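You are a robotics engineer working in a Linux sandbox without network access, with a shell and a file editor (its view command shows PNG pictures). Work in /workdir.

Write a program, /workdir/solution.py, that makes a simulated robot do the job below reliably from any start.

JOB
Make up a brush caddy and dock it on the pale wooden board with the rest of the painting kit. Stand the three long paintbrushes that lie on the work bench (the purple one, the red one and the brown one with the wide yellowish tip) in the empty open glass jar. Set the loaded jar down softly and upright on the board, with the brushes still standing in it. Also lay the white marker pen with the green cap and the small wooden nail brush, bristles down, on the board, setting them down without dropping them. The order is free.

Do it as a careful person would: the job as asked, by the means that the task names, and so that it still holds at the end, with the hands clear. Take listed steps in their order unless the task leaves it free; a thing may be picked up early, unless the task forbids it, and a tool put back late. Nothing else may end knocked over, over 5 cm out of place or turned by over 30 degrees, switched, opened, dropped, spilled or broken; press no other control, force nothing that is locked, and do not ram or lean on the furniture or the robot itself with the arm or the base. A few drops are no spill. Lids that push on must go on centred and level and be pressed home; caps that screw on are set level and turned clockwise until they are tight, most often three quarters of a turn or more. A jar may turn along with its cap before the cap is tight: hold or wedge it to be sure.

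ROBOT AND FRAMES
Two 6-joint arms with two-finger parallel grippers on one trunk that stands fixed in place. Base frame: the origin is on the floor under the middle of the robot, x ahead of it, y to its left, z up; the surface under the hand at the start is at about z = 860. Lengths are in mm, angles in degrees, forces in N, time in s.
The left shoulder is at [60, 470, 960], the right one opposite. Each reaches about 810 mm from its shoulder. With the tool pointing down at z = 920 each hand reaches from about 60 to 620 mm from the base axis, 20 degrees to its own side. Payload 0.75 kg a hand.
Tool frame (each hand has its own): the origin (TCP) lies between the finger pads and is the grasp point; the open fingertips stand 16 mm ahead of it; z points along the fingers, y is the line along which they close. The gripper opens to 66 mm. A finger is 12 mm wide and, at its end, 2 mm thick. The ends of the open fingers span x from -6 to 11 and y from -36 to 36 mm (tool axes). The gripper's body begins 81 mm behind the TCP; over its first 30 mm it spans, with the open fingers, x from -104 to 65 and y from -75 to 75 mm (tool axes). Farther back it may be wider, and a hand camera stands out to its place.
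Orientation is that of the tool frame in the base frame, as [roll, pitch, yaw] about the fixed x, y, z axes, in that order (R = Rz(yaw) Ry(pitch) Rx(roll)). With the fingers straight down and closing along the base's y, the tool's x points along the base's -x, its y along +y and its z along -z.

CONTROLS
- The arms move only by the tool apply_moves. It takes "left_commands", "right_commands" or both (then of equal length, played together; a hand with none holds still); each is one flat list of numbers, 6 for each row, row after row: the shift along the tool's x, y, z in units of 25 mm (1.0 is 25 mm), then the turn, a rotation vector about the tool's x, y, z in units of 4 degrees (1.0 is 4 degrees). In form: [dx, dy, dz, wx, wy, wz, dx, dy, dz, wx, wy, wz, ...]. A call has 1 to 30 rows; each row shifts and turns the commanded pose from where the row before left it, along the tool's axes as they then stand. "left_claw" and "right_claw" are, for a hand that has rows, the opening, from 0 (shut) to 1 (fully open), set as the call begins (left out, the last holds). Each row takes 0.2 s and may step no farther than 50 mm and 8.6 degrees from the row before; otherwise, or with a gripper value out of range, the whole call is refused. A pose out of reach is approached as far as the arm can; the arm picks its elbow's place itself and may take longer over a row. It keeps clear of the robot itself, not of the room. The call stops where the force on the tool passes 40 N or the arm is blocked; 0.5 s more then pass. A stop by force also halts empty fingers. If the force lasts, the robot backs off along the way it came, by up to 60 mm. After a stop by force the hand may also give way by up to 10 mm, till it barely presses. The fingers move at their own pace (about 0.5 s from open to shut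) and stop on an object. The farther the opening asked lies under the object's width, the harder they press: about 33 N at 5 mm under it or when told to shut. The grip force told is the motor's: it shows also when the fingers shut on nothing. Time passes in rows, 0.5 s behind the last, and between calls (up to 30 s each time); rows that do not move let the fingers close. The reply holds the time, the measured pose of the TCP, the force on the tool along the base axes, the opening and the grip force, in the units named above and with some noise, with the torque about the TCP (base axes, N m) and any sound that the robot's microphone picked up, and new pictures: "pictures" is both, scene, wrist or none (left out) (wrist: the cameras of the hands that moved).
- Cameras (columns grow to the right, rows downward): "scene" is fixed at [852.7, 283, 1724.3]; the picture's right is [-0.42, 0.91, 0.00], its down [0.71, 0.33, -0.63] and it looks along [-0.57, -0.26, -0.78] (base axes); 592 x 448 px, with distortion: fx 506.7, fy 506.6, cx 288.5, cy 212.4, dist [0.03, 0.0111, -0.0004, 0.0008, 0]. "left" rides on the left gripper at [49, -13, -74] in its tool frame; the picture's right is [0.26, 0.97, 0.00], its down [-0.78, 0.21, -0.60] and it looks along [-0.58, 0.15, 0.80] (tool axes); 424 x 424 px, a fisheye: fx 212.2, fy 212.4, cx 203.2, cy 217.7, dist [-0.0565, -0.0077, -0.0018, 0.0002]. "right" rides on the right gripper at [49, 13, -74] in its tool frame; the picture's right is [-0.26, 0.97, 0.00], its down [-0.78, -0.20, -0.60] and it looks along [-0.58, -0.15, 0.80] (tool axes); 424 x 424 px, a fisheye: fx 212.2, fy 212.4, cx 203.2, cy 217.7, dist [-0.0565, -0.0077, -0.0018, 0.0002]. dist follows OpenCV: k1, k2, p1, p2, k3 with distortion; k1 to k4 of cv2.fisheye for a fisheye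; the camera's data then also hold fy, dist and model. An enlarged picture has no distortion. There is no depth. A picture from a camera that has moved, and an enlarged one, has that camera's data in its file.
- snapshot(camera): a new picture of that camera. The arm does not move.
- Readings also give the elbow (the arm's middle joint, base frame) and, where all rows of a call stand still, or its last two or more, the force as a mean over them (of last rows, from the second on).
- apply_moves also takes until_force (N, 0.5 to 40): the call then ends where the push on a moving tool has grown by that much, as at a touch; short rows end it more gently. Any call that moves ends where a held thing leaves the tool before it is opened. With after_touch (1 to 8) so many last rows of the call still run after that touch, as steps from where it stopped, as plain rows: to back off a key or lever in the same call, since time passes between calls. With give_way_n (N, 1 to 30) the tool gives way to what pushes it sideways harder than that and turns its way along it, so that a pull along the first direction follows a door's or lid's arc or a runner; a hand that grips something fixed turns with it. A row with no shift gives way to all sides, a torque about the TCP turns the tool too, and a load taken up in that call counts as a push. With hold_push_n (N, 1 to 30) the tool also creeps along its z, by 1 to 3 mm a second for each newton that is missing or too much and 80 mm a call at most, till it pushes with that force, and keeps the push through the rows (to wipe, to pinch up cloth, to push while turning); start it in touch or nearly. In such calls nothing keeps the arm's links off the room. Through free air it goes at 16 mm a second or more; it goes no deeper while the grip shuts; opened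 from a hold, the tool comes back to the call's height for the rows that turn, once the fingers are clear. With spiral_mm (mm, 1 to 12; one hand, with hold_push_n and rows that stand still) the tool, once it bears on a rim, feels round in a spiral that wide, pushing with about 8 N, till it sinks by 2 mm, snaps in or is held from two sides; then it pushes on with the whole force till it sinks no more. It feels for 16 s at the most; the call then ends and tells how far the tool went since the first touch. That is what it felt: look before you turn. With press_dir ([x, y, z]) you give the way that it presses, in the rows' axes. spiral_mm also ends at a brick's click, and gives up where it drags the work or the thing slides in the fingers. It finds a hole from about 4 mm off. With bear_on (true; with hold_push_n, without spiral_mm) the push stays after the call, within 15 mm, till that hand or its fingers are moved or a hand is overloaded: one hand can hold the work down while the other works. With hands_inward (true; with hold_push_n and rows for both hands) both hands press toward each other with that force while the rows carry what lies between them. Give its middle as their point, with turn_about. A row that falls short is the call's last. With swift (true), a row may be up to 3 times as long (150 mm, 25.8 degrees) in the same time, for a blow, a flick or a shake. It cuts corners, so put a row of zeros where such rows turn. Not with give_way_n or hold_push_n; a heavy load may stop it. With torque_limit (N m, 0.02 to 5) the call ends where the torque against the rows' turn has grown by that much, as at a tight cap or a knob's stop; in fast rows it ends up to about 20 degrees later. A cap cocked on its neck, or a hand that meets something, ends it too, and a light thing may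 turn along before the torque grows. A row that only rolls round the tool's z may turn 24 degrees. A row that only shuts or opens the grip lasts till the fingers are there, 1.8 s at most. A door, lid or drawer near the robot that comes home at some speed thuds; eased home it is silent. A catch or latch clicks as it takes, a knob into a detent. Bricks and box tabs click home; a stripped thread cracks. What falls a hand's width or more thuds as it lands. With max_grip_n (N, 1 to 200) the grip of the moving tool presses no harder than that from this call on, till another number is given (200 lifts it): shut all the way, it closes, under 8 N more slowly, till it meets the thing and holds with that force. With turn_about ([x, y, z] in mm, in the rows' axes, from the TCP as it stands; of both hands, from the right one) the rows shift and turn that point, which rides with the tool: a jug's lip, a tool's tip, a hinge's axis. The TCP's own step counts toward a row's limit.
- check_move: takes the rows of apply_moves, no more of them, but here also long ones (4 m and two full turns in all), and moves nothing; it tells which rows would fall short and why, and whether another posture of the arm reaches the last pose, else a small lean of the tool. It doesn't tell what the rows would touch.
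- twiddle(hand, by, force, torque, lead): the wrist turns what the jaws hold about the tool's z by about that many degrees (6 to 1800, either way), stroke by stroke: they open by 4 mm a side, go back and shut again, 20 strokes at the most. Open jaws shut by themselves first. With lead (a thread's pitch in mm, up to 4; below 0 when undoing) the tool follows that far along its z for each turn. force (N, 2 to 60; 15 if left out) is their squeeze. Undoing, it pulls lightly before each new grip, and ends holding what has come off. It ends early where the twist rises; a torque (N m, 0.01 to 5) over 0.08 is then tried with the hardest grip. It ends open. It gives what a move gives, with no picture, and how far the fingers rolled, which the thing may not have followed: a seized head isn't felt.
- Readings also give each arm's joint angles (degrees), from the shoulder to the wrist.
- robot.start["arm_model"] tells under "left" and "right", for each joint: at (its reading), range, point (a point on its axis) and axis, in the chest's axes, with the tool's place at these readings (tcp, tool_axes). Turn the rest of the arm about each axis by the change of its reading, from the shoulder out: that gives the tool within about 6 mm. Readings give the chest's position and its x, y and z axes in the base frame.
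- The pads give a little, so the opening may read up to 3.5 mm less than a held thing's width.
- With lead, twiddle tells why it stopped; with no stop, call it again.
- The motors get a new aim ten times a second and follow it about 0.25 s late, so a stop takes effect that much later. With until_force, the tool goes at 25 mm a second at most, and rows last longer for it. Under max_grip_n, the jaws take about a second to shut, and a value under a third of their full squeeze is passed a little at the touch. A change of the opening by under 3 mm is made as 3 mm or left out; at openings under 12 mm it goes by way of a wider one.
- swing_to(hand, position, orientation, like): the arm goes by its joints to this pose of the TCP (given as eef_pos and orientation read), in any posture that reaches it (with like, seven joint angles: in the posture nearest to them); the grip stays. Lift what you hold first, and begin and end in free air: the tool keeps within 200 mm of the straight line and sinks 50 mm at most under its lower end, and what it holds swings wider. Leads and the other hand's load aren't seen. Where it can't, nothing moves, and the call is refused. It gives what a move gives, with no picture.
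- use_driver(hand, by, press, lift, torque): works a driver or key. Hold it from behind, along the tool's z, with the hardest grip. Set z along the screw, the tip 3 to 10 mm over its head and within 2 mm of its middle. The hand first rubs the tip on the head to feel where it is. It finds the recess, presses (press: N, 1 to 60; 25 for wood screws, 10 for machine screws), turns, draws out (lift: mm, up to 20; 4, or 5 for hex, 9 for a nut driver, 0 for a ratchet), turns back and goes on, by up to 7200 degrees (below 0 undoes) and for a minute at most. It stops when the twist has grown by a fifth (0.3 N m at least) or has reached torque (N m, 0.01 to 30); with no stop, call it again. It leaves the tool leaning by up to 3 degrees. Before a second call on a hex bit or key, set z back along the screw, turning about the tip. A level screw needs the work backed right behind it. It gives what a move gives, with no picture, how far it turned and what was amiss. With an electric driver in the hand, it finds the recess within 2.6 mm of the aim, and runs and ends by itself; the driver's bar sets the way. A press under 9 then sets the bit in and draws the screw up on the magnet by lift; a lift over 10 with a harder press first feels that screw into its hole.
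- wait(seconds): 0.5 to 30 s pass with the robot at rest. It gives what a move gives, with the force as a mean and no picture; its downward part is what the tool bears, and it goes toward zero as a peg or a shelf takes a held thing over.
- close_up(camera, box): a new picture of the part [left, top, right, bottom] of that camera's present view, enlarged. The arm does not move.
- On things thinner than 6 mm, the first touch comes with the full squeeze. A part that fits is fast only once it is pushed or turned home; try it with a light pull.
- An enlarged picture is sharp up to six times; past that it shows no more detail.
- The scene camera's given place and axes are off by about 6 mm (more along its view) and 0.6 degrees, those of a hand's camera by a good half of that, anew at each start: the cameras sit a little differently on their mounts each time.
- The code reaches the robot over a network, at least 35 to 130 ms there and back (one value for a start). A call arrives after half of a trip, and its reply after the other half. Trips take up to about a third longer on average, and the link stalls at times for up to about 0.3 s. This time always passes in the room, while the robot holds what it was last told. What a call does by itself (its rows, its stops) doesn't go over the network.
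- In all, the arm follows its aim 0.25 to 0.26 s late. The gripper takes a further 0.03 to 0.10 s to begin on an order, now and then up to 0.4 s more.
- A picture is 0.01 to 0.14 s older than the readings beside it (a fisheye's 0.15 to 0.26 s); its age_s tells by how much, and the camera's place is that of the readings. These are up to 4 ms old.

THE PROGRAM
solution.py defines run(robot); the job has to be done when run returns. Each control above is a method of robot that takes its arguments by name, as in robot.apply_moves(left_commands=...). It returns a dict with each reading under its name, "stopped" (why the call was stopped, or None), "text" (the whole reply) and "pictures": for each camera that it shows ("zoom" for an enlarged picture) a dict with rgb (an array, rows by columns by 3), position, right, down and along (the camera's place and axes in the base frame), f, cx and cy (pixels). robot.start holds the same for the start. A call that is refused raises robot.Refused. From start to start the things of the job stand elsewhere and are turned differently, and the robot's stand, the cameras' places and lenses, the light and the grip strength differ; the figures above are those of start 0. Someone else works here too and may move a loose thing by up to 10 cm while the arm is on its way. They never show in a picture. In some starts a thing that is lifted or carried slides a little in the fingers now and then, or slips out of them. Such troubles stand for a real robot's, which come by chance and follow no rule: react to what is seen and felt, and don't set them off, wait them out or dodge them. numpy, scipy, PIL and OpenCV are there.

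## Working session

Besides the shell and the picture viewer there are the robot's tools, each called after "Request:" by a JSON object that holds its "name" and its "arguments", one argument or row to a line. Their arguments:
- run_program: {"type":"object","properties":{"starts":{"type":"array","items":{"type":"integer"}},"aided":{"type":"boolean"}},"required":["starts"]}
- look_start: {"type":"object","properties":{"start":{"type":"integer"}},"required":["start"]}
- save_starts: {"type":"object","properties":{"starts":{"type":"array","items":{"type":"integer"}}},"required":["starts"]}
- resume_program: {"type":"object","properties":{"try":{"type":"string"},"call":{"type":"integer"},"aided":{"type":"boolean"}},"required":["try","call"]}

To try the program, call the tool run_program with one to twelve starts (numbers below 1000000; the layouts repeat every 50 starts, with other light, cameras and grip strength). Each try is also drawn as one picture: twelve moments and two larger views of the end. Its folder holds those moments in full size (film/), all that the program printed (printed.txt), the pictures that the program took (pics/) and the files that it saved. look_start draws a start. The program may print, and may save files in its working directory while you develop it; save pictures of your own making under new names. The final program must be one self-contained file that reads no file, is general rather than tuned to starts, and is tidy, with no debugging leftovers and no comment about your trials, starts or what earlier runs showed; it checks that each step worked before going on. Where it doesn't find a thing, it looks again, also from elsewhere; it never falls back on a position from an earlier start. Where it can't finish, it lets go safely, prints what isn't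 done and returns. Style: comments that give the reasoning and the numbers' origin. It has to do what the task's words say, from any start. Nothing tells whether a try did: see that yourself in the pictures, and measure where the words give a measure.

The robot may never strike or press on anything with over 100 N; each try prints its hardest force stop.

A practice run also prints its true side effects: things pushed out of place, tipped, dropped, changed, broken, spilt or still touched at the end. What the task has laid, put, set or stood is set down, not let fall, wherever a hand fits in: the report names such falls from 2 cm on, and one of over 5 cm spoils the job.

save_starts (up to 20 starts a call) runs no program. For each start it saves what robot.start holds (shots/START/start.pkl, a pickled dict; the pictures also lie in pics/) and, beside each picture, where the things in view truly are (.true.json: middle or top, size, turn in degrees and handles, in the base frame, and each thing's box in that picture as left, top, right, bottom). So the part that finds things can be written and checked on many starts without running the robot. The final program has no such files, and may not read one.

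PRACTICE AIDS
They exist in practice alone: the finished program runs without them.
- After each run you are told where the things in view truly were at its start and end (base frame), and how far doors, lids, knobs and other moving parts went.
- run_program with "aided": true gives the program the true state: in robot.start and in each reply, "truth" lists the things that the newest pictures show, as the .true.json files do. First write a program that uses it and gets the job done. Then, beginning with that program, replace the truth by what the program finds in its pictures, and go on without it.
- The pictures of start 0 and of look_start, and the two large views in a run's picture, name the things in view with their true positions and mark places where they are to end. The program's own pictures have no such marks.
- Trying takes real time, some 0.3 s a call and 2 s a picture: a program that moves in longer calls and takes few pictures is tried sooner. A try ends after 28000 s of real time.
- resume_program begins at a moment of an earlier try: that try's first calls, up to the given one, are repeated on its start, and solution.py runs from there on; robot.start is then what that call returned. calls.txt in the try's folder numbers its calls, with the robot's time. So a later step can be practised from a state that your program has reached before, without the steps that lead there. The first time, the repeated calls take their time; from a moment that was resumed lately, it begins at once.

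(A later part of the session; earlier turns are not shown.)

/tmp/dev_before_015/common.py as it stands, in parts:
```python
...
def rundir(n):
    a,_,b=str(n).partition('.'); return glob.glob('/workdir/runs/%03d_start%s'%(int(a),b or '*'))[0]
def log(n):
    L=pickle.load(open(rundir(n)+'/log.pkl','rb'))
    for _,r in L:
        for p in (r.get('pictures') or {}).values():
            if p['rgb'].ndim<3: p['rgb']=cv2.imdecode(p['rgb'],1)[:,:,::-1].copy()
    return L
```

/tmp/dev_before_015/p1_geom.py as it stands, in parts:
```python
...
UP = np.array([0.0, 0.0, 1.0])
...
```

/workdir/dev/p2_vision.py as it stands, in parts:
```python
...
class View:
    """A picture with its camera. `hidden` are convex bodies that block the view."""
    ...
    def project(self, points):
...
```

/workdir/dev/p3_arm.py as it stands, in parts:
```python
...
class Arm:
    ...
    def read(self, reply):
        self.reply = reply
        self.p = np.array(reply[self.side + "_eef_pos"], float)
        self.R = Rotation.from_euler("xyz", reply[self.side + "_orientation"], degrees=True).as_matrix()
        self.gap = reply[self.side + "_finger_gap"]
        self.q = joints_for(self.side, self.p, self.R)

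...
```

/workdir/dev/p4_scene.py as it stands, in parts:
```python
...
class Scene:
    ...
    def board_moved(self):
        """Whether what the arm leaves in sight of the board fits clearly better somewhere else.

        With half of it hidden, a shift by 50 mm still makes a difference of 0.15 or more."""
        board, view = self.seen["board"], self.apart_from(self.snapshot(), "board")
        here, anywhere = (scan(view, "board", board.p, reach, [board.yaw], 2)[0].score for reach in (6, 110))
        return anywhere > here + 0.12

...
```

```bash
cd /workdir && cat dev/p6_job.py
```

```text
# ----------------------------------------------------------------------- job

DOWN = tool_axes(180, 0)
SIGN = {"left": 1, "right": -1}
TRIES = 6       # for each thing
ROUNDS = 6 * TRIES + 1
TOO_TIGHT = 80  # a plan of this cost has the hand about a centimetre inside something


class JarMoved(Exception):
    """The jar is no longer where the brush was being aimed."""


class Job:
    def __init__(self, robot):
        self.arms = {side: Arm(robot, side) for side in SHOULDER}
        self.scene = Scene(robot, self.arms)
        self.planner = Planner(self.scene)
        self.placed = set()             # set down on the board by the hand, and not touched since
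        self.tries = Counter()          # how often each thing has been searched for or reached for
        self.origin = None              # where the held thing was seen before it was picked up
        self.offset = np.zeros(3)       # where the arm found it, less that

    def travel(self, arm, p, R, step=35, **options):
        """Go to a pose by a clear route; the options apply to the last leg."""
        for at, axes in self.planner.route(arm, p, R)[:-1]:
            if np.linalg.norm(at - p) > 5 and (np.linalg.norm(at - arm.p) > 5 or axes is R):
                arm.go(at, axes, step, within=8 if arm.held else None)
        arm.go(p, R, step, **options)

    def park(self):
        """Both hands high and to the sides, where they hide nothing from the fixed camera."""
        for side, arm in self.arms.items():
            p = np.array([240.0, 450.0 * SIGN[side], 1100.0])
            if np.linalg.norm(arm.p - p) > 25:
                self.travel(arm, p, DOWN, step=45)

    def calibrate(self):
        """Aim the fixed camera by the fingers; as given, it is off by up to 25 mm at the bench."""
        scene, swings = self.scene, []
        for side, arm in self.arms.items():
            p, R = np.array([450.0, 140.0 * SIGN[side], 1030.0]), tool_axes(180 - 20 * SIGN[side], -45)
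            self.park()
            before = scene.close_up(p, 105)
            self.travel(arm, p, R, step=45, gap=FULL_GAP)
            shift, score = fit_fingers(scene.close_up(p, 105), before, arm.p, arm.R, arm.gap, 35)
            if score > 0.5:
                ray = arm.p - before.position
                swings.append(np.cross(unit(ray + shift), unit(ray)))
        if swings:
            scene.aim = Rotation.from_rotvec(np.mean(swings, axis=0)).as_matrix()

    def search(self, name):
        """Look for a thing from above with the hand cameras."""
        for y, side in product((360.0, 120.0), SHOULDER):
            arm = self.arms[side]
            self.travel(arm, np.array([340.0, y * SIGN[side], 1090.0]), DOWN, gap=FULL_GAP, look="wrist")
            best = candidates(self.scene.apart_from(arm.view(), name), name)[0]
            self.park()
            if self.scene.confirm([best]):
                return
            if best.score > THINGS[name]["enough"] + 0.15 and name not in ("board", "jar"):
                self.scene.seen[name] = best        # the hand camera will check it again before the grip
                return

    def lift(self, arm, grasp, found, height):
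        """Shut the fingers on a thing and raise it."""
        name = grasp.name
        arm.grip(0)
        if not -7 < arm.gap - THINGS[name]["width"] < 6:    # the pads give by up to 3.5 mm
            gap = arm.gap
            arm.grip(THINGS[name]["gap"])
            arm.go(arm.p - arm.R[:, 2] * 50, step=10)
            raise Trouble("the fingers did not get the %s (opening %.0f mm)" % (name, gap))
        arm.held, self.origin = grasp, self.scene.seen.pop(name)
        self.offset = found.p - self.origin.p
        self.scene.standing.pop(name, None)
        self.placed.discard(name)
        arm.go(arm.p + UP * height, step=8, within=4)
        if not arm.holds():
            raise Trouble("the %s has left the fingers" % name)

    def pick(self, arm, grasp):
        """Pick up a thing that lies flat, homing in on it with the hand camera."""
        name, kind, thing = grasp.name, THINGS[grasp.name], self.scene.seen[grasp.name]
        self.travel(arm, *grasp.at(thing, HOVER), gap=kind["gap"], look="wrist")
        for next_height in (22, None):
            fit = scan(arm.view(), name, thing.p, 25, thing.yaw + np.arange(-8, 9), 1)[0]
            if fit.score < kind["enough"] - 0.1:
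                raise Trouble("the %s is not where it was" % name)
            thing = fit
            if next_height:
                arm.go(*grasp.at(thing, next_height), step=15, within=3, look="wrist")
        arm.go(*grasp.at(thing, 10), step=8)
        if name == "nail brush":        # held by its wood alone, so that the fingers will stay above the marker
            arm.go(*grasp.at(thing), step=5, within=2.5)
        else:                           # the fingertips have to get down to the bench
            lowest = grasp.at(thing, -15)[0][2]
            arm.touch_down(lowest)
            if grasp.roll:              # the lower finger of a rolled hand rises as they close
                arm.grip(kind["width"] + 9)
                arm.touch_down(lowest)
        self.lift(arm, grasp, thing, 30)

    def pick_jar(self, arm, grasp):
        """Take the jar by its neck, which the fingers clear by 4 mm a side.

        The fixed camera shows how far the fingers are off across its line of sight, the hand camera along it."""
        scene, jar = self.scene, self.scene.seen["jar"]
        before = scene.jar_close_up(jar)
        self.travel(arm, *self.planner.before_jar(grasp, jar), gap=FULL_GAP, within=3, look="wrist")
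        view = scene.jar_close_up(jar)
        shift, score = fit_fingers(view, before, arm.p, arm.R, arm.gap, 26)
        rough, reach = (Sighting("jar", jar.p - shift), 6) if score > 0.5 else (jar, 22)
        found = fit_jar(arm.view(), rough, unit(arm.p - view.position), reach)
        if found.score < 0.27 or not self.jar_in_place(view):
            raise Trouble("the jar is not where it was")
        p, R = grasp.at(found)
        arm.go(p + 40 * heading(grasp.azimuth), R, step=10, within=2)
        arm.go(p, R, step=6, within=2.5)
        self.lift(arm, grasp, found, 18)

    def set_down(self, arm, grasp, spot, offset):
        """Lower the held thing till it bears, open just enough to free it, and draw back."""
        name = grasp.name
        p, R = grasp.at(spot)
        p = p + offset
        arm.go(p + UP * 20, R, step=6, within=2.5)
        arm.go(p + UP * 14, R, step=3)
        if not arm.touch_down(p[2] - 35) or not arm.holds():
            raise Trouble("the %s did not come to rest" % name)
        arm.grip(min(THINGS[name]["width"] + 12, FULL_GAP))
        arm.held = None
        self.scene.seen[name] = spot
        self.scene.standing.pop(name, None)
        if name == "jar":
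            self.scene.standing = {brush: azimuth + spot.yaw for brush, azimuth in self.scene.standing.items()}
            spot.yaw = 0.0
        arm.go(arm.p - R[:, 2] * 60, R, step=10)

    def over_origin(self, arm):
        """Bring the held thing back to just above where it came from."""
        p, R = arm.held.at(self.origin, 25)
        self.travel(arm, p + self.offset, R, step=12 if arm.held.name == "jar" else 25)

    def put_back(self):
        """Empty the hands after a step that went wrong."""
        for arm in self.arms.values():
            if arm.holds():
                self.over_origin(arm)
                self.set_down(arm, arm.held, self.origin, self.offset)
            elif arm.held:
                arm.grip(THINGS[arm.held.name]["gap"])
                arm.held = None

    def laid(self):
        return [name for name in LAYOUT if name in self.placed and self.scene.on_board(name, overhang=3)]

    def bring_to_board(self, arm, grasp, spots):
        """Set the held thing down on the board, which is checked once more from just above it."""
        name, scene = grasp.name, self.scene
        # The arm errs as it did at the pick only if the hand has neither gone far nor turned much since.
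        offset = self.offset * (name == "jar" or self.origin.p[2] > BENCH_Z)
        for _ in range(3):
            cost, way = self.planner.setting(grasp, self.planner.roomiest(name, spots)[1])
            if cost == np.inf:
                break
            hold, spot = way
            p, R = hold.at(spot, 25)
            self.travel(arm, p + offset, R, step=12 if name == "jar" else 20, within=4)
            if not scene.board_moved():
                self.set_down(arm, hold, spot, offset)
                self.placed.add(name)
                return
            self.over_origin(arm)
            scene.survey()
            if "board" not in scene.seen:
                break
            spots = self.planner.layout()
        raise Trouble("the %s cannot be brought to the board" % name)

    def gauge(self, arm, grasp, azimuth):
        """How much higher the held brush's tip is than the readings put it, felt by standing it on the bench.

        That may be 20 mm either way, and one camera can't tell it from an error to the side."""
        spot = self.planner.gauging_spot(grasp, azimuth)
        if spot is None:
            return 0.0
        p, R = grasp.upright(spot, azimuth, WAY_IN[0][2])
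        self.travel(arm, p + UP * 45, R, step=30, within=6)
        arm.go(p + UP * 25, R, step=8)
        touched = arm.touch_down(p[2] - 28)
        error = p[2] - arm.p[2]
        arm.go(p + UP * 60, R, step=20)
        if not touched or not arm.holds() or error < -30:
            raise Trouble("the %s has slipped in the fingers" % grasp.name)
        return error

    def sight_tip(self, arm, pose, tip, azimuth, before):
        """How far the held brush's tip appears from `tip`, where the pose should put it, and the score."""
        view = self.scene.jar_close_up(self.scene.seen["jar"])
        if not self.jar_in_place(view):
            raise JarMoved
        p, R = pose
        believed = arm.p + arm.R @ R.T @ (tip - p)
        return fit_tip(view, before, believed, turn(heading(azimuth + 90), WAY_IN[0][2]) @ UP, 35)

    def tip_error(self, arm, grasp, azimuth, error, before):
        """Hold the brush on end beside the jar's mouth and see how far its tip is off to the side, and how surely."""
        jar, lean = self.scene.seen["jar"], WAY_IN[0][2]
        axis = turn(heading(azimuth + 90), lean) @ UP

        def darkness(tip):      # the dark handle shows best against a pale background
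            axes = np.column_stack([axis, unit(np.cross(axis, before.position - tip))])
            colours, seen = before.sample(View.grid(tip + 25 * axis, (55, 14), 2, axes))
            return np.mean((colours[..., 1] < 0.6) | ~seen)

        tips = [jar.p + UP * (JAR_HEIGHT + 25) + 45 * heading(azimuth + swing) for swing in range(120, 241, 30)]
        tips = [tip for tip in tips if reachable(arm.side, *grasp.upright(tip - error, azimuth, lean)) is not None]
        for tip in sorted(tips, key=darkness)[:3]:
            pose = grasp.upright(tip - error, azimuth, lean)
            self.travel(arm, *pose, step=30, within=4)
            shift, score = self.sight_tip(arm, pose, tip, azimuth, before)
            if score > 0.6:
                return shift, score
        raise Trouble("the tip of the %s does not show" % grasp.name)

    def jar_in_place(self, view):
        return fit_rim(self.scene.unblocked(view), self.scene.seen["jar"], 6).score > THINGS["jar"]["enough"] - 0.1

    def stand_in_jar(self, arm, grasp):
        """Stand the held brush in the jar, handle first."""
        name, scene = grasp.name, self.scene
        for _ in range(3):
            cost, azimuth = self.planner.standing(grasp)
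            if cost == np.inf:
                break
            try:
                poses = self.aim_at_jar(arm, grasp, azimuth)
            except JarMoved:
                self.over_origin(arm)
                scene.survey()
                if "jar" in scene.seen:
                    continue
                break
            scene.standing[name] = azimuth  # from here on, even a slip would leave it in the jar
            self.placed.discard("jar")      # the jar is to be set down with all three in it
            self.lower_into_jar(arm, poses)
            return
        raise Trouble("the %s cannot be brought to the jar" % name)

    def aim_at_jar(self, arm, grasp, azimuth):
        """Bring the held brush's tip over the jar's mouth; gives the poses that lead in from there."""
        scene, jar = self.scene, self.scene.seen["jar"]
        before = scene.unblocked(scene.jar_close_up(jar))
        error = UP * self.gauge(arm, grasp, azimuth)
        shift, surety = self.tip_error(arm, grasp, azimuth, error, before)
        # Each brush goes in beside those before it, not onto them.
        foot = jar.p + heading(azimuth + 90) * SIGN[arm.side] * 8 * min(len(scene.standing), 1)
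        tips = [(foot + UP * height - heading(azimuth) * near, lean) for height, near, lean in WAY_IN]
        for _ in range(3):
            error = error + shift
            poses = [grasp.upright(tip - error, azimuth, lean) for tip, lean in tips]
            arm.go(*poses[0], step=15, within=3)
            shift, score = self.sight_tip(arm, poses[0], tips[0][0], azimuth, before)
            # Against another brush the tip may not show; a clear sighting just before has to do then.
            if score > 0.6 and np.linalg.norm(shift) < 5 or score <= 0.6 and surety > 0.85:
                return poses
            if score <= 0.6:
                break
            surety = score
        raise Trouble("the tip of the %s does not stay over the jar" % grasp.name)

    def lower_into_jar(self, arm, poses):
        """Lower the brush till its tip is about 5 mm above the jar's floor, let go and draw back."""
        try:
            arm.go(*poses[1], step=10)
            arm.go(*poses[2], step=8)
            if arm.p[2] > poses[2][0][2] + 12:
                raise Trouble("the %s does not go into the jar" % arm.held.name)
        except Trouble:
            if arm.holds():
                for pose in poses[1::-1]:
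                    arm.go(*pose, step=10)
                raise
        arm.grip(24)
        arm.held = None
        arm.go(arm.p - arm.R[:, 2] * 70, step=15)

    def move(self, grasp, spots):
        """Pick a thing up and bring it to its place."""
        arm = self.arms[grasp.side]
        if grasp.name == "jar":
            self.pick_jar(arm, grasp)
        else:
            self.pick(arm, grasp)
        if grasp.name in BRUSHES:
            self.stand_in_jar(arm, grasp)
        else:
            self.bring_to_board(arm, grasp, spots)

    def undone(self):
        done = self.laid() + [name for name in self.scene.standing if name not in self.scene.seen]
        return [name for name in ("marker", "nail brush", *BRUSHES, "jar") if name not in done]

    def step(self):
        """Look at the bench and move the thing that is easiest now; False if there is none left to try.

        The board's things come first, while the hand has room there, and the jar comes last."""
        scene, planner = self.scene, self.planner
        self.put_back()
        self.park()
        scene.survey()
        for name in dict.fromkeys(["board", "jar", *self.undone()]):
            if name not in scene.seen and self.tries[name] < TRIES:
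                self.tries[name] += 2
                self.search(name)
        spots = {}
        if "board" in scene.seen:
            spots = planner.layout()
            self.placed.discard(planner.in_the_way([name for name in self.laid() if self.tries[name] < 3], spots))
        plans = {name: planner.best_grasp(name, spots.get(name)) for name in self.undone()
                 if self.tries[name] < TRIES and name in scene.seen and ("jar" in scene.seen if name in BRUSHES else spots)}
        plans = {name: plan for name, plan in plans.items() if plan[0] < TOO_TIGHT}
        jar_plan = plans.pop("jar", (np.inf, None))
        order = {"marker": 0, "nail brush": 10}
        _, name = cheapest((plans[name][0] + order.get(name, 20) + 8 * self.tries[name], name) for name in plans)
        cost, grasp = plans.get(name, (np.inf, None))
        # A jar that stands out of a hand's reach, or in its way, is brought to the board first.
        if cost > 7 and jar_plan[0] < np.inf and (
                cost == np.inf or not scene.on_board("jar") and planner.cost_after_docking(name, spots) < cost - 6):
            cost, grasp = jar_plan
        if cost == np.inf:
            return False
        self.tries[grasp.name] += 1
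        self.move(grasp, spots)
        return True


def run(robot):
    job = Job(robot)

    def attempt(action):
        """What the action returns, or True if it went wrong, so that the work goes on."""
        try:
            return action()
        except (Trouble, robot.Refused) as trouble:
            print("Looking again:", trouble)
            return True

    attempt(job.calibrate)
    for _ in range(ROUNDS):
        if not attempt(job.step):
            break
    attempt(job.put_back)
    attempt(job.park)
    undone = job.undone()
    print("Not in place: " + ", ".join(undone) if undone else "The caddy and the kit are on the board.")
```

```bash
cd /workdir && cat dev/dbg2.py dev/common.py dev/ed.py dev/logsheet.py dev/overlay.py; ls runs | tail -30
```

```text
# ======================= DEV LOGGER =======================
import pickle,time,traceback,builtins
np.set_printoptions(precision=1,suppress=True,linewidth=220)
TN={'purple brush':'purple flat brush','red brush':'red flat brush','brown brush':'wide bristle brush','marker':'marker pen','nail brush':'nail brush','board':'birch painting panel','jar':'open empty jar'}
LOG=[]; TAG=['']; TRUE={}; JOB=[]; TRACE=[]; NOTES=[]
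def print(*a):
    s=' '.join(map(str,a)); TRACE.append(s)
    if s.startswith(('Looking','Not in','   STOP','   SOUND')): NOTES.append('%d %s'%(len(LOG)-1,s.strip().replace('Looking again: ','')[:70]))
def _truth(r):
    for t in r.get('truth') or []:
        o=TRUE.get(t['name']); TRUE[t['name']]=t
        if o and 'centre' in t and 'centre' in o:
            d=np.array(t['centre'])-o['centre']; held=[TN[a.held.name] for a in JOB[0].arms.values() if a.held] if JOB else []
            if 'open empty jar' in held: held+=[TN[b] for b in BRUSHES]
            if t['name'] not in held and (np.linalg.norm(d)>4 or abs(wrap(t.get('yaw',0)-o.get('yaw',0)))>8):
                print('   ~%d'%(len(LOG)-1),t['name'],'by',d,'to',t['centre'],'yaw',o.get('yaw'),t.get('yaw'),'tilt',t.get('tilt'))
                if np.linalg.norm(d)>25 or t['name'] not in [TN[b] for b in BRUSHES] and np.linalg.norm(d)>8: NOTES.append('~%d %s %s'%(len(LOG)-1,t['name'][:10],d.astype(int)))
        if t['name']=='open empty jar' and t['tilt']>6 and not(o and o['tilt']>6): NOTES.append('%d jar tilt %d'%(len(LOG)-1,t['tilt']))
class Logged:
    def __init__(s,robot): s._r=robot; s.start=robot.start; s.Refused=robot.Refused; LOG.append(('start',robot.start)); _truth(robot.start)
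    def __getattr__(s,n):
        f=getattr(s._r,n)
        def g(**k):
            r=f(**k); r['call']=(n,k); LOG.append((TAG[-1],r)); _truth(r)
            if r.get('stopped'): print('   STOP %d'%(len(LOG)-1),r['stopped'])
            snd=[l for l in r.get('text','').split('\n') if 'sound' in l.lower() or 'hear' in l.lower()]
            if snd: print('   SOUND %d'%(len(LOG)-1),snd)
            return r
        return g
def _err(f):
    t=TRUE.get(TN[f.name])
    if not t: return ''
    return 'err %s %.0f'%((f.p-t['centre'])[:2],0 if f.name=='jar' else wrap(f.yaw-t['yaw'],180 if f.name in('board','nail brush') else 360))
def _t(n):
    t=TRUE.get(TN[n]); return t and (t['centre'],t['yaw'],t['tilt'],t.get('foot_top_z'))
def _fmt(v):
    if isinstance(v,Grasp): return '<%s %s az%d t%d r%d>'%(v.side,v.name,v.azimuth,v.tilt,v.roll)
    if isinstance(v,Sighting): return '<%s %s y%.0f s%.2f %s>'%(v.name,v.p,v.yaw,v.score,_err(v))
    if isinstance(v,tuple): return ' '.join(map(_fmt,v))
    if isinstance(v,(float,np.floating)): return '%.2f'%v
    if isinstance(v,list) and v and isinstance(v[0],Sighting): return _fmt(v[0])
    if isinstance(v,(Arm,View,Job,Scene,Planner,dict,list)) or getattr(v,'ndim',0)==2: return ''
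    return str(v)
def _wrap(owner,name,pre=False,post=True,only=None,extra=None):
    f=owner.get(name) if isinstance(owner,dict) else getattr(owner,name,None)
    if f is None: return
    def g(*a,**k):
        top=TAG[-1]; show=only is None or top in only
        if pre and show: print('%d'%len(LOG),name,_fmt(a))
        TAG.append(name if pre else top)
        try: r=f(*a,**k)
        finally: TAG.pop()
        if post and show: print('  %d'%(len(LOG)-1),name,'->',_fmt(r),extra(a,r) if extra else '')
        return r
    if isinstance(owner,dict): owner[name]=g
    else: setattr(owner,name,g)
_G=globals()
def _touch(a,r):
    arm=a[0]; s='z %.1f gap %.1f F %s'%(arm.p[2],arm.gap,arm.reply[arm.side+'_force'])
    if arm.held and TRUE:
        t=_t(arm.held.name); s+=' '+str(t)
        if min(abs(_foot(arm.held.name)-860),abs(_foot(arm.held.name)-878))>2.5: NOTES.append('%d touch %s foot %d'%(len(LOG)-1,arm.held.name,t[3][0]))
    return s
def _foot(n): return _t(n)[0][2]-9 if n=='marker' else _t(n)[3][0]
def _inset(n):
    b=TRUE[TN['board']]; t=TRUE[TN[n]]
    return Sighting('board',b['centre'],b['yaw']).inset(Sighting(n,t['centre'],t['yaw']).ring(0))
def _apart(n,m):
    a,b=(Sighting(k,at_height(TRUE[TN[k]]['centre'],0),TRUE[TN[k]]['yaw']) for k in(n,m))
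    return Solid([a.body()]).clearance(b.ring(9))
def _over(a,r):
    if not TRUE: return ''
    arm=a[1]; b=TRUE[TN[arm.held.name]]; h=heading(b['yaw']); c=abs(np.cos(np.radians(b['yaw']-bearing(arm.R[:,2]))))
    lean=np.radians(min(abs(90-b['tilt'])/max(c,0.3),12)); tip=np.array(b['centre'])+THINGS[arm.held.name]['outline'].min(0)[0]*(h*np.sin(lean)+UP*np.cos(lean))
    d=tip-TRUE[TN['jar']]['centre']-UP*43
    if np.hypot(*d[:2])>15 or abs(d[2]-WAY_IN[0][0]+JAR_HEIGHT)>7: NOTES.append('%d tip at %s'%(len(LOG)-1,d.round()))
    return 'true tip rel rim %s'%d
for _n in('calibrate','search','pick','pick_jar','bring_to_board','stand_in_jar','lower_into_jar','set_down'): _wrap(Job,_n,True,False)
_wrap(Scene,'survey',True,False); _wrap(Scene,'inspect'); _wrap(Scene,'board_moved'); _wrap(Planner,'in_the_way'); _wrap(Scene,'has_fallen',extra=lambda a,r:_fmt(a[2]))
_wrap(_G,'scan',only=['pick']); _wrap(_G,'fit_rim',only=['pick_jar','stand_in_jar','bring_to_board']); _wrap(_G,'fit_tip'); _wrap(_G,'fit_fingers'); _wrap(_G,'fit_jar')
_wrap(Planner,'roomiest',only=['bring_to_board']); _wrap(Planner,'standing',only=['stand_in_jar']); _wrap(Planner,'cost_after_docking'); _wrap(Planner,'gauging_spot'); _wrap(Job,'gauge'); _wrap(Job,'aim_at_jar',extra=_over)
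_wrap(Arm,'touch_down',extra=_touch); _wrap(Scene,'hidden',extra=lambda a,r:a[2].name)
_wrap(Job,'lift',extra=lambda a,r:'gap %.1f'%a[1].gap)
_wrap(Job,'lower_into_jar',extra=lambda a,r:TRUE and str([_t(n) for n in BRUSHES+['jar'] if _t(n)[0][2]>890]))
_i=Job.__init__
def _init(s,r): _i(s,r); JOB.append(s)
Job.__init__=_init
_run=run
def run(robot):
    t0=time.process_time()
    try: _run(Logged(robot))
    except Exception: builtins.print(traceback.format_exc()[-900:]); print(traceback.format_exc())
    finally:
        end='calls %d cpu %.0f'%(len(LOG),time.process_time()-t0); print('END',end)
        if TRUE:
            for n in TN: print('   ',n,_t(n))
            j=np.array(_t('jar')[0]); bad=[n for n in BRUSHES if np.hypot(*(_t(n)[0]-j)[:2])>45 or abs(_t(n)[3][0]-882)>9 or _t(n)[3][1]<1030]
            bad+=[n for n in LAYOUT if abs(_foot(n)-878)>2 or _inset(n)<-6 or n!='marker' and _t(n)[2]>5]
            end=('BAD %s '%bad if bad else 'OK ')+end+' inset %s apart %s'%([int(_inset(n)) for n in LAYOUT],[int(_apart(*p)) for p in(('marker','nail brush'),('marker','jar'),('nail brush','jar'))])
        builtins.print(end,'|','; '.join(NOTES[:9]))
        open('trace.txt','w').write('\n'.join(TRACE))
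        for _,r in LOG:
            for p in (r.get('pictures') or {}).values(): p['rgb']=cv2.imencode('.jpg',np.ascontiguousarray(p['rgb'][:,:,::-1]),[cv2.IMWRITE_JPEG_QUALITY,97,cv2.IMWRITE_JPEG_SAMPLING_FACTOR,cv2.IMWRITE_JPEG_SAMPLING_FACTOR_444])[1]
        pickle.dump(LOG,open('log.pkl','wb'))
import pickle,json,time,sys,glob
exec(''.join(open(f).read() for f in sorted(glob.glob('/workdir/dev/p[0-6]_*.py'))))
np.set_printoptions(precision=2,suppress=True,linewidth=200)
TN={'purple brush':'purple flat brush','red brush':'red flat brush','brown brush':'wide bristle brush','marker':'marker pen','nail brush':'nail brush','board':'birch painting panel','jar':'open empty jar'}
def load(s): return pickle.load(open(f'/workdir/shots/{s}/start.pkl','rb'))
def true(s,cam='scene'): return {t['name']:t for t in json.load(open(f'/workdir/shots/{s}/pics/000_{cam}.true.json'))['things']}
def rundir(n):
    a,_,b=str(n).partition('.'); return glob.glob('/workdir/runs/%03d_start%s'%(int(a),b or '*'))[0]
def log(n):
    L=pickle.load(open(rundir(n)+'/log.pkl','rb'))
    for _,r in L:
        for p in (r.get('pictures') or {}).values():
            if p['rgb'].ndim<3: p['rgb']=cv2.imdecode(p['rgb'],1)[:,:,::-1].copy()
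    return L
def sub(f,a,b,n=1):
    f='/workdir/dev/'+f; s=open(f).read(); assert s.count(a)>=1,(f,a); open(f,'w').write(s.replace(a,b) if n==0 else s.replace(a,b,n))
def between(f,a,b,new):
    f='/workdir/dev/'+f; s=open(f).read(); i=s.index(a); j=s.index(b,i) if b else len(s); open(f,'w').write(s[:i]+new+s[j:])
exec(open('/workdir/dev/common.py').read())
# logsheet.py cols run:idx[,idx..] ...
cols=int(sys.argv[1]); ims=[]
for a in sys.argv[2:]:
    run,ix=a.split(':'); L=log(run)
    for i in ix.split(','):
      for k in ([int(i)] if i.lstrip('-').isdigit() else [k for k,(t,r) in enumerate(L) if t==i]):
        t,r=L[k]
        for c,p in (r.get('pictures') or {}).items():
            im=p['rgb'][:,:,::-1].copy(); im=cv2.resize(im,(int(im.shape[1]*424/im.shape[0]),424),interpolation=cv2.INTER_AREA)
            cv2.putText(im,f'{run} {k} {t}',(3,15),0,0.55,(0,255,255),1); ims.append(im)
w=max(i.shape[1] for i in ims); ims=[np.pad(i,((0,0),(0,w-i.shape[1]),(0,0))) for i in ims]
while len(ims)%cols: ims.append(ims[0]*0)
cv2.imwrite('/workdir/view/a.png',np.vstack([np.hstack(ims[i:i+cols]) for i in range(0,len(ims),cols)]))
exec(open('/workdir/dev/common.py').read())
import re
# overlay.py cols run:idx,idx : draws the sighting printed for that call on its wrist picture
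cols=int(sys.argv[1]); ims=[]
for a in sys.argv[2:]:
    run,ix=a.split(':'); L=log(run); d=rundir(run)
    import os
    txt=open(d+('/trace.txt' if os.path.exists(d+'/trace.txt') else '/printed.txt')).read()
    for i in map(int,ix.split(',')):
        for c,p in L[i][1]['pictures'].items():
            im=cv2.resize(p['rgb'][:,:,::-1].copy(),None,fx=1.3,fy=1.3); v=View(p)
            for m in re.finditer(r'^ +%d \w+ -> <([a-z ]+) \[(.*?)\] y(\S+) s(\S+)'%i,txt,re.M):
                s=Sighting(m.group(1),np.array(m.group(2).split(),float),float(m.group(3)))
                for q in v.project(s.ring(THINGS[s.name]['level'])): cv2.circle(im,tuple(int(x) for x in q*1.3),1,(0,255,0),-1)
                cv2.putText(im,f'{run} {i} {m.group(4)}',(3,15),0,0.55,(0,255,255),1)
            ims.append(im)
w=max(i.shape[1] for i in ims); h=max(i.shape[0] for i in ims); ims=[np.pad(i,((0,h-i.shape[0]),(0,w-i.shape[1]),(0,0))) for i in ims]
while len(ims)%cols: ims.append(ims[0]*0)
cv2.imwrite('/workdir/view/a.png',np.vstack([np.hstack(ims[i:i+cols]) for i in range(0,len(ims),cols)]))
009_start0
010_start0
011_start1
011_start10
011_start11
011_start12
011_start2
011_start3
011_start4
011_start5
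011_start6
011_start7
011_start8
011_start9
012_start1
013_start1
014_start1
014_start10
014_start11
014_start17
014_start2
014_start6
015_start1
015_start13
015_start14
015_start15
015_start16
015_start17
015_start2
015_start6
```

```bash
cd /workdir && cat runs/015_start16/trace.txt | cut -c1-220 | sed -n 1,200p
```

```text
1 calibrate 
  6 fit_fingers -> [15.4 -7.7  0. ] 0.83 
  10 fit_fingers -> [6.3 0.  0. ] 0.82 
12 survey 
  13 inspect -> <board [293.5  54.  860. ] y100 s0.93 err [-3.5 -1. ] 0> 
  14 inspect -> <jar [472.3  14.9 860. ] y0 s0.77 err [-1.7 -2.1] 0> 
  15 inspect -> <nail brush [ 297.  -201.5  860. ] y0 s0.94 err [-2.  -2.5] 1> 
  16 inspect -> <marker [263. 349. 860.] y88 s0.70 err [-6.  2.] -1> 
  17 inspect -> <purple brush [463.5 389.5 860. ] y276 s1.04 err [-1.5 -1.5] 1> 
  18 inspect -> <red brush [346.5 320.5 860. ] y297 s1.08 err [-1.5 -2.5] 0> 
  19 inspect -> <brown brush [ 356. -150.  860.] y1 s1.16 err [ 0. -2.] 1> 
  19 in_the_way -> None 
20 pick   <left marker az0 t0 r0>
  20 scan -> <marker [265. 331. 860.] y90 s0.60 err [ -4. -16.] 1> 
  21 scan -> <marker [264. 334. 860.] y93 s0.55 err [ -5. -13.] 4> 
  25 touch_down -> True z 876.2 gap 41.9 F [3.4, -3.0, 12.0]
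  27 lift -> None gap 15.7
28 bring_to_board   <left marker az0 t0 r0> 
  27 roomiest -> 16.04 <marker [251.2  52.5 878. ] y100 s0.00 err [ -18.8 -294.5] 10> 
  31 board_moved -> False 
32 set_down   <left marker az0 t0 r0> <marker [251.2  52.5 878. ] y100 s0.00 err [ -4.8 -12.5] 3> [ 0. -0.  0.]
  37 touch_down -> True z 894.9 gap 15.7 F [0.7, -2.2, 8.5] ([256.0, 65.0, 887.0], 97.0, 5, [877.0, 898.0])
41 survey 
  42 inspect -> <marker [248.2  63.5 878. ] y98 s0.77 err [-4.8 -1.5] 0> 
  42 in_the_way -> None 
  42 cost_after_docking -> 55.65 
43 pick   <right nail brush az180 t-30 r0>
  43 scan -> <nail brush [ 297.  -202.5  860. ] y4 s0.76 err [-2.  -3.5] 5> 
  44 scan -> <nail brush [ 293.  -203.5  860. ] y4 s0.66 err [-6.  -4.5] 5> 
  48 lift -> None gap 35.1
49 bring_to_board   <right nail brush az180 t-30 r0> 
  48 roomiest -> 14.78 <nail brush [304.7  98.3 878. ] y242 s0.00 err [  5.7 294.3] 62> 
  55 board_moved -> False 
56 set_down   <right nail brush az180 t-30 r0> <nail brush [304.7  98.3 878. ] y422 s0.00 err [-1.3 -9.7] 5> [-0. -0.  0.]
  59 touch_down -> True z 907.9 gap 35.1 F [0.3, 1.4, 6.4] ([306.0, 110.0, 895.0], -122.0, 0, [878.0, 912.0])
64 survey 
  65 inspect -> <nail brush [301.7 109.3 878. ] y418 s0.72 err [-4.3 -0.7] 0> 
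  65 in_the_way -> None 
66 pick   <left red brush az180 t15 r0>
  66 scan -> <red brush [349.5 305.5 860. ] y298 s0.79 err [  1.5 -17.5] 1> 
  67 scan -> <red brush [349.5 303.5 860. ] y299 s0.77 err [  1.5 -19.5] 2> 
  70 touch_down -> True z 874.5 gap 33.5 F [3.3, -2.7, 9.5]
   ~71 red flat brush by [-6. -4.  0.] to [342.0, 319.0, 865.0] yaw -63.0 -64.0 tilt 1
  73 lift -> None gap 8.9
74 stand_in_jar   <left red brush az180 t15 r0>
  73 standing -> 0.05 0 
  75 gauging_spot -> [472.3 164.9 860. ] 
  80 touch_down -> True z 994.7 gap 8.9 F [3.2, -4.2, 7.8] ([492.0, 160.0, 957.0], -115.0, 91, [860.0, 1054.0])
  81 gauge -> -8.41 
  85 fit_rim -> <jar [473.   14.9 860. ] y0 s0.77 err [-1.  -2.1] 0> 
  85 fit_tip -> [15.4  0.   0. ] 1.00 
  87 fit_rim -> <jar [473.   14.2 860. ] y0 s0.67 err [-1.  -2.8] 0> 
  87 fit_tip -> [-1.4  1.4  0. ] 0.97 
  87 aim_at_jar ->  true tip rel rim [-7.  0. 12.]
88 lower_into_jar   
  91 lower_into_jar -> None [([495.0, 13.0, 949.0], -6.0, 59, [863.0, 1035.0]), ([474.0, 17.0, 903.0], 165.0, 0, [860.0, 946.0])]
93 survey 
  93 has_fallen -> False <red brush [584.5 528.  860. ] y470 s0.01 err [ 89.5 515. ] 116>
  93 has_fallen -> False <red brush [684.5  43.5 860. ] y56 s-0.02 err [189.5  30.5] 62>
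  93 has_fallen -> False <red brush [693.5 102.  860. ] y19 s-0.18 err [198.5  89. ] 25>
  93 in_the_way -> None 
94 pick   <left nail brush az0 t0 r0>
  94 scan -> <nail brush [300.7  96.3 878. ] y422 s0.58 err [ -5.3 -13.7] 4> 
  95 scan -> <nail brush [300.7  96.3 878. ] y422 s0.54 err [ -5.3 -13.7] 4> 
  99 lift -> None gap 35.1
100 bring_to_board   <left nail brush az0 t0 r0> 
  99 roomiest -> 14.78 <nail brush [304.7  98.3 878. ] y242 s0.00 err [ -4.3 -11.7] 2> 
  103 board_moved -> False 
104 set_down   <left nail brush az0 t0 r0> <nail brush [304.7  98.3 878. ] y242 s0.00 err [ 2.7 16.3] 2> [ -1. -13.   0.]
  107 touch_down -> True z 912.0 gap 34.8 F [1.3, -1.5, 9.1] ([304.0, 81.0, 898.0], 60.0, 4, [877.0, 918.0])
111 survey 
  112 inspect -> <nail brush [298.7  79.3 878. ] y238 s0.50 err [-4.3 -0.7] -2> 
  113 inspect -> <nail brush [432.5 118.  860. ] y92 s0.24 err [129.5  38. ] 32> 
  114 inspect -> <nail brush [260.   -5.3 878. ] y93 s0.44 err [-43.  -85.3] 33> 
  115 inspect -> <nail brush [432.5  70.  860. ] y85 s0.16 err [129.5 -10. ] 25> 
  115 hidden -> False nail brush
  116 inspect -> <marker [248.2  63.5 878. ] y98 s0.77 err [-4.8 -1.5] 0> 
  116 has_fallen -> False <red brush [584.5 528.5 860. ] y470 s0.01 err [ 89.5 515.5] 116>
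  116 has_fallen -> False <red brush [684.5  43.5 860. ] y56 s-0.01 err [189.5  30.5] 62>
  116 has_fallen -> False <red brush [322. 129. 860.] y243 s-0.21 err [-173.  116.] -111>
117 search  nail brush
  119 inspect -> <nail brush [339.5  96.5 860. ] y99 s0.44 err [36.5 16.5] 39> 
  122 inspect -> <nail brush [313.8 -34.3 878. ] y14 s0.45 err [  10.8 -114.3] -46> 
  125 inspect -> <nail brush [321.8 106.5 878. ] y11 s0.32 err [18.8 26.5] -49> 
  128 inspect -> <nail brush [313.6 -34.5 878. ] y14 s0.44 err [  10.6 -114.5] -46> 
  128 in_the_way -> None 
129 pick   <left purple brush az180 t15 r0>
  129 scan -> <purple brush [465.5 368.5 860. ] y276 s0.76 err [  0.5 -22.5] 1> 
  130 scan -> <purple brush [463.5 363.5 860. ] y276 s0.74 err [ -1.5 -27.5] 1> 
  133 touch_down -> True z 873.8 gap 33.8 F [-4.1, 0.6, 6.3]
  135 lift -> None gap 8.6
136 stand_in_jar   <left purple brush az180 t15 r0>
  135 standing -> 0.05 0 
  137 gauging_spot -> [412.3 134.9 860. ] 
  141 touch_down -> True z 1001.1 gap 8.6 F [1.0, -2.2, 8.3] ([431.0, 130.0, 963.0], -114.0, 91, [860.0, 1066.0])
  142 gauge -> -14.81 
  145 fit_rim -> <jar [473.   14.2 860. ] y0 s0.72 err [-1.  -2.8] 0> 
  145 fit_tip -> [14.7 -0.7  0. ] 1.00 
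  147 fit_rim -> <jar [473.   14.2 860. ] y0 s0.65 err [-1.  -2.8] 0> 
  147 fit_tip -> [-0.7  1.4  0. ] 0.97 
  147 aim_at_jar ->  true tip rel rim [-6.8 11.9 11.1]
148 lower_into_jar   
  151 lower_into_jar -> None [([497.0, 22.0, 955.0], 0.0, 60, [863.0, 1047.0]), ([494.0, 12.0, 949.0], -6.0, 59, [863.0, 1035.0]), ([474.0, 17.0, 903.0], 165.0, 0, [860.0, 946.0])]
153 survey 
  154 inspect -> <nail brush [432.5 118.  860. ] y92 s0.23 err [129.5  38. ] 32> 
  155 inspect -> <nail brush [432.5  69.  860. ] y85 s0.16 err [129.5 -11. ] 25> 
  156 inspect -> <nail brush [259.4  70.1 878. ] y90 s0.39 err [-43.6  -9.9] 30> 
  156 has_fallen -> False <purple brush [642.  72. 860.] y55 s0.34 err [145.  50.] 55>
  156 has_fallen -> False <purple brush [631.  86. 860.] y225 s0.31 err [134.  64.] -135>
  156 has_fallen -> False <purple brush [627.5 282.  860. ] y9 s0.16 err [130.5 260. ] 9>
  156 has_fallen -> False <red brush [584.5 528.5 860. ] y470 s0.01 err [ 90.5 516.5] 116>
  156 has_fallen -> False <red brush [684.5  43.5 860. ] y56 s-0.02 err [190.5  31.5] 62>
  156 has_fallen -> False <red brush [322. 129. 860.] y243 s-0.21 err [-172.  117.] -111>
157 search  nail brush
  159 inspect -> <nail brush [230.  481.5 860. ] y85 s0.03 err [-73.  401.5] 25> 
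  162 inspect -> <nail brush [313.9 -34.9 878. ] y14 s0.45 err [  10.9 -114.9] -46> 
  165 inspect -> <nail brush [354.5  83.2 878. ] y97 s0.46 err [51.5  3.2] 37> 
  168 inspect -> <nail brush [314.1 -34.5 878. ] y14 s0.44 err [  11.1 -114.5] -46> 
  168 in_the_way -> None 
169 pick   <right brown brush az180 t15 r0>
  169 scan -> <brown brush [ 352. -147.  860.] y3 s0.76 err [-4.  1.] 3> 
  170 scan -> <brown brush [ 350. -148.  860.] y4 s0.74 err [-6.  0.] 4> 
  173 touch_down -> True z 876.4 gap 33.8 F [1.8, 1.0, 6.9]
  175 lift -> None gap 8.6
176 stand_in_jar   <right brown brush az180 t15 r0>
  175 standing -> 0.72 10 
  177 gauging_spot -> [ 502.3 -135.1  860. ] 
  183 touch_down -> True z 972.6 gap 8.6 F [0.1, -0.4, 8.6] ([511.0, -129.0, 959.0], -20.0, 85, [859.0, 1059.0])
  184 gauge -> 8.22 
  188 fit_rim -> <jar [473.   14.2 860. ] y0 s0.70 err [-1.  -2.8] 0> 
  188 fit_tip -> [-7.7  8.4  0. ] 1.00 
  192 fit_rim -> <jar [473.7  13.5 860. ] y0 s0.41 err [-0.3 -3.5] 0> 
  192 fit_tip -> [ 2.1 -0.7  0. ] 0.99 
  192 aim_at_jar ->  true tip rel rim [-1.4 -9.2 16.3]
193 lower_into_jar   
  196 lower_into_jar -> None [([496.0, 26.0, 956.0], 4.0, 61, [863.0, 1048.0]), ([495.0, 17.0, 949.0], 0.0, 59, [863.0, 1035.0]), ([493.0, 6.0, 953.0], -9.0, 66, [861.0, 1045.0]), ([474.0, 17.0, 903.0], 165.0, 0, [860.0,
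198 survey 
  199 inspect -> <jar [473.   14.2 860. ] y0 s0.71 err [-1.  -2.8] 0> 
  200 inspect -> <nail brush [431. 129. 860.] y100 s0.22 err [128.  49.] 40> 
  201 inspect -> <nail brush [259.4  70.1 878. ] y90 s0.39 err [-43.6  -9.9] 30> 
  202 inspect -> <nail brush [295. -27. 860.] y11 s0.50 err [  -8. -107.] -49> 
  202 has_fallen -> False <purple brush [642.  72. 860.] y55 s0.34 err [146.  46.] 51>
  202 has_fallen -> False <purple brush [631.  86. 860.] y225 s0.31 err [135.  60.] -139>
  202 has_fallen -> False <purple brush [627.5 282.  860. ] y9 s0.15 err [131.5 256. ] 5>
  202 has_fallen -> False <red brush [584.5 528.5 860. ] y470 s0.02 err [ 89.5 511.5] 110>
  202 has_fallen -> False <red brush [684.5  43.5 860. ] y56 s-0.03 err [189.5  26.5] 56>
  202 has_fallen -> False <red brush [322. 129. 860.] y243 s-0.22 err [-173.  112.] -117>
  202 has_fallen -> True <brown brush [322.  128.5 860. ] y243 s0.56 err [-171.   122.5] -108>
  202 has_fallen -> False <brown brush [319.  132.5 860. ] y249 s0.54 err [-174.   126.5] -102>
  202 has_fallen -> False <brown brush [626.5 283.5 860. ] y11 s0.23 err [133.5 277.5] 20>
  203 inspect -> <brown brush [334.2 117.  878. ] y244 s0.59 err [-158.8  111. ] -107> 
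  203 in_the_way -> None 
204 pick_jar   <right jar az190 t-45 r0>
  208 fit_fingers -> [-4.2  2.8  0. ] 0.81 
  208 fit_jar -> <jar [472.8  17.7 854.7] y0 s0.41 err [-1.2  0.7] 0> 
  208 fit_rim -> <jar [473.   14.2 860. ] y0 s0.70 err [-1.  -2.8] 0> 
   ~210 purple flat brush by [1. 4. 0.] to [497.0, 30.0, 956.0] yaw 4.0 3.0 tilt 61
   ~210 open empty jar by [1. 4. 0.] to [475.0, 21.0, 903.0] yaw 165.0 165.0 tilt 0
   ~211 wide bristle brush by [0. 5. 1.] to [494.0, 14.0, 954.0] yaw -9.0 -7.0 tilt 65
  213 lift -> None gap 59.4
214 bring_to_board   <right jar az190 t-45 r0> 
  213 roomiest -> 14.93 <jar [321.3  11.5 878. ] y100 s0.00 err [-154.7  -12.5] 0> 
  220 board_moved -> False 
221 set_down   <right jar az190 t-45 r0> <jar [321.3  11.5 878. ] y0 s0.00 err [ -3.7 -10.5] 0> [-0.2  3.5 -5.3]
   ~226 marker pen by [  52.  277. -853.] to [305.0, 342.0, 34.0] yaw 98.0 -78.0 tilt 129
   ~226 nail brush by [-6.  3.  0.] to [293.0, 85.0, 895.0] yaw 57.0 49.0 tilt 0
   SOUND 226 ['heard: thud']
   ~227 marker pen by [ -1.  18. -26.] to [304.0, 360.0, 8.0] yaw -78.0 -86.0 tilt 162
  227 touch_down -> True z 962.7 gap 59.1 F [-1.0, -1.7, 8.7] ([304.0, 22.0, 924.0], 166.0, 6, [877.0, 971.0])
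231 survey 
  232 inspect -> <jar [303.1  16.4 878. ] y0 s0.58 err [ 1.1 -2.6] 0> 
  233 inspect -> <marker [234.2  77.5 878. ] y105 s0.11 err [ -69.8 -282.5] -169> 
  234 inspect -> <marker [249.9  14.3 878. ] y268 s0.15 err [ -54.1 -345.7] -6> 
  235 inspect -> <marker [202.  60. 860.] y139 s0.13 err [-102. -300.] -135> 
  236 inspect -> <marker [305.7 -34.  878. ] y350 s0.12 err [   1.7 -394. ] 76> 
  236 hidden -> True marker
  236 has_fallen -> False <purple brush [642.  72. 860.] y55 s0.33 err [317.  48.] 56>
  236 has_fallen -> False <purple brush [631.  86. 860.] y225 s0.31 err [306.  62.] -134>
  236 has_fallen -> False <purple brush [627.5 282.  860. ] y9 s0.15 err [302.5 258. ] 10>
  236 has_fallen -> False <red brush [584.5 528.  860. ] y470 s0.01 err [262.5 514. ] 119>
  236 has_fallen -> False <red brush [684.5  43.5 860. ] y56 s-0.02 err [362.5  29.5] 65>
  236 has_fallen -> False <red brush [693.5 102.  860. ] y19 s-0.18 err [371.5  88. ] 28>
  236 has_fallen -> False <brown brush [625.  283.5 860. ] y11 s0.23 err [307.  278.5] 25>
  236 has_fallen -> False <brown brush [607.  53. 860.] y394 s0.16 err [289.  48.] 48>
  236 has_fallen -> False <brown brush [627.  83. 860.] y227 s0.04 err [309.  78.] -119>
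  236 in_the_way -> jar 
237 pick_jar   <left jar az190 t-45 r0>
  240 fit_fingers -> [21.  -5.6  0. ] 0.04 
  240 fit_jar -> <jar [304.   17.3 863.3] y0 s0.48 err [ 2.  -1.7] 0> 
  240 fit_rim -> <jar [301.   17.1 878. ] y0 s0.62 err [-1.  -1.9] 0> 
   ~242 purple flat brush by [ 4. -3.  0.] to [329.0, 21.0, 973.0] yaw -1.0 -6.0 tilt 60
   ~242 open empty jar by [ 4. -2.  0.] to [306.0, 17.0, 921.0] yaw 166.0 161.0 tilt 0
   ~242 red flat brush by [ 4. -2.  0.] to [326.0, 12.0, 967.0] yaw -9.0 -13.0 tilt 59
   ~242 wide bristle brush by [ 5. -3. -1.] to [323.0, 2.0, 971.0] yaw -14.0 -17.0 tilt 68
  245 lift -> None gap 63.7
246 bring_to_board   <left jar az190 t-45 r0> 
  245 roomiest -> 14.93 <jar [321.3  11.5 878. ] y100 s0.00 err [15.3 -5.5] 0> 
  249 board_moved -> False 
250 set_down   <left jar az190 t-45 r0> <jar [321.3  11.5 878. ] y0 s0.00 err [-2.7 -3.5] 0> [  0.9   0.8 -14.7]
  253 touch_down -> True z 950.2 gap 63.7 F [-0.4, -2.7, 7.5] ([325.0, 12.0, 921.0], 161.0, 0, [878.0, 964.0])
```

```bash
cd /workdir && cat > /tmp/x1.py <<'E'
exec(open('/workdir/dev/common.py').read())
import re,os
ims=[]
for run in sys.argv[1:]:
    L=log(run); txt=open(rundir(run)+'/trace.txt').read()
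    for m in re.finditer(r'^ +(\d+) board_moved.*\n\d+ set_down +<(\w+) ([a-z ]+) az(\S+) t(\S+) r(\S+)> <[a-z ]+ \[(.*?)\]',txt,re.M):
        i=int(m.group(1)); name=m.group(3)
        if name=='jar': continue
        p=L[i][1]['pictures']['scene']; v=View(p); c=v.project(np.array(m.group(7).split(),float)+UP*30).astype(int)
        im=np.pad(p['rgb'],((60,60),(60,60),(0,0)))[c[1]:c[1]+120,c[0]:c[0]+120,::-1]
        im=cv2.resize(im,None,fx=2.6,fy=2.6,interpolation=cv2.INTER_CUBIC)
        cv2.putText(im,f'{run} {m.group(2)[0]} az{m.group(4)} t{m.group(5)}',(3,15),0,0.5,(0,255,255),1); ims.append(im)
while len(ims)%5: ims.append(ims[0]*0)
cv2.imwrite('/workdir/view/a.png',np.vstack([np.hstack(ims[i:i+5]) for i in range(0,len(ims),5)]))
E
python3 /tmp/x1.py 15.1 15.2 15.6 15.13 15.14 15.15 15.16 15.17
```

```text
(no output)
```

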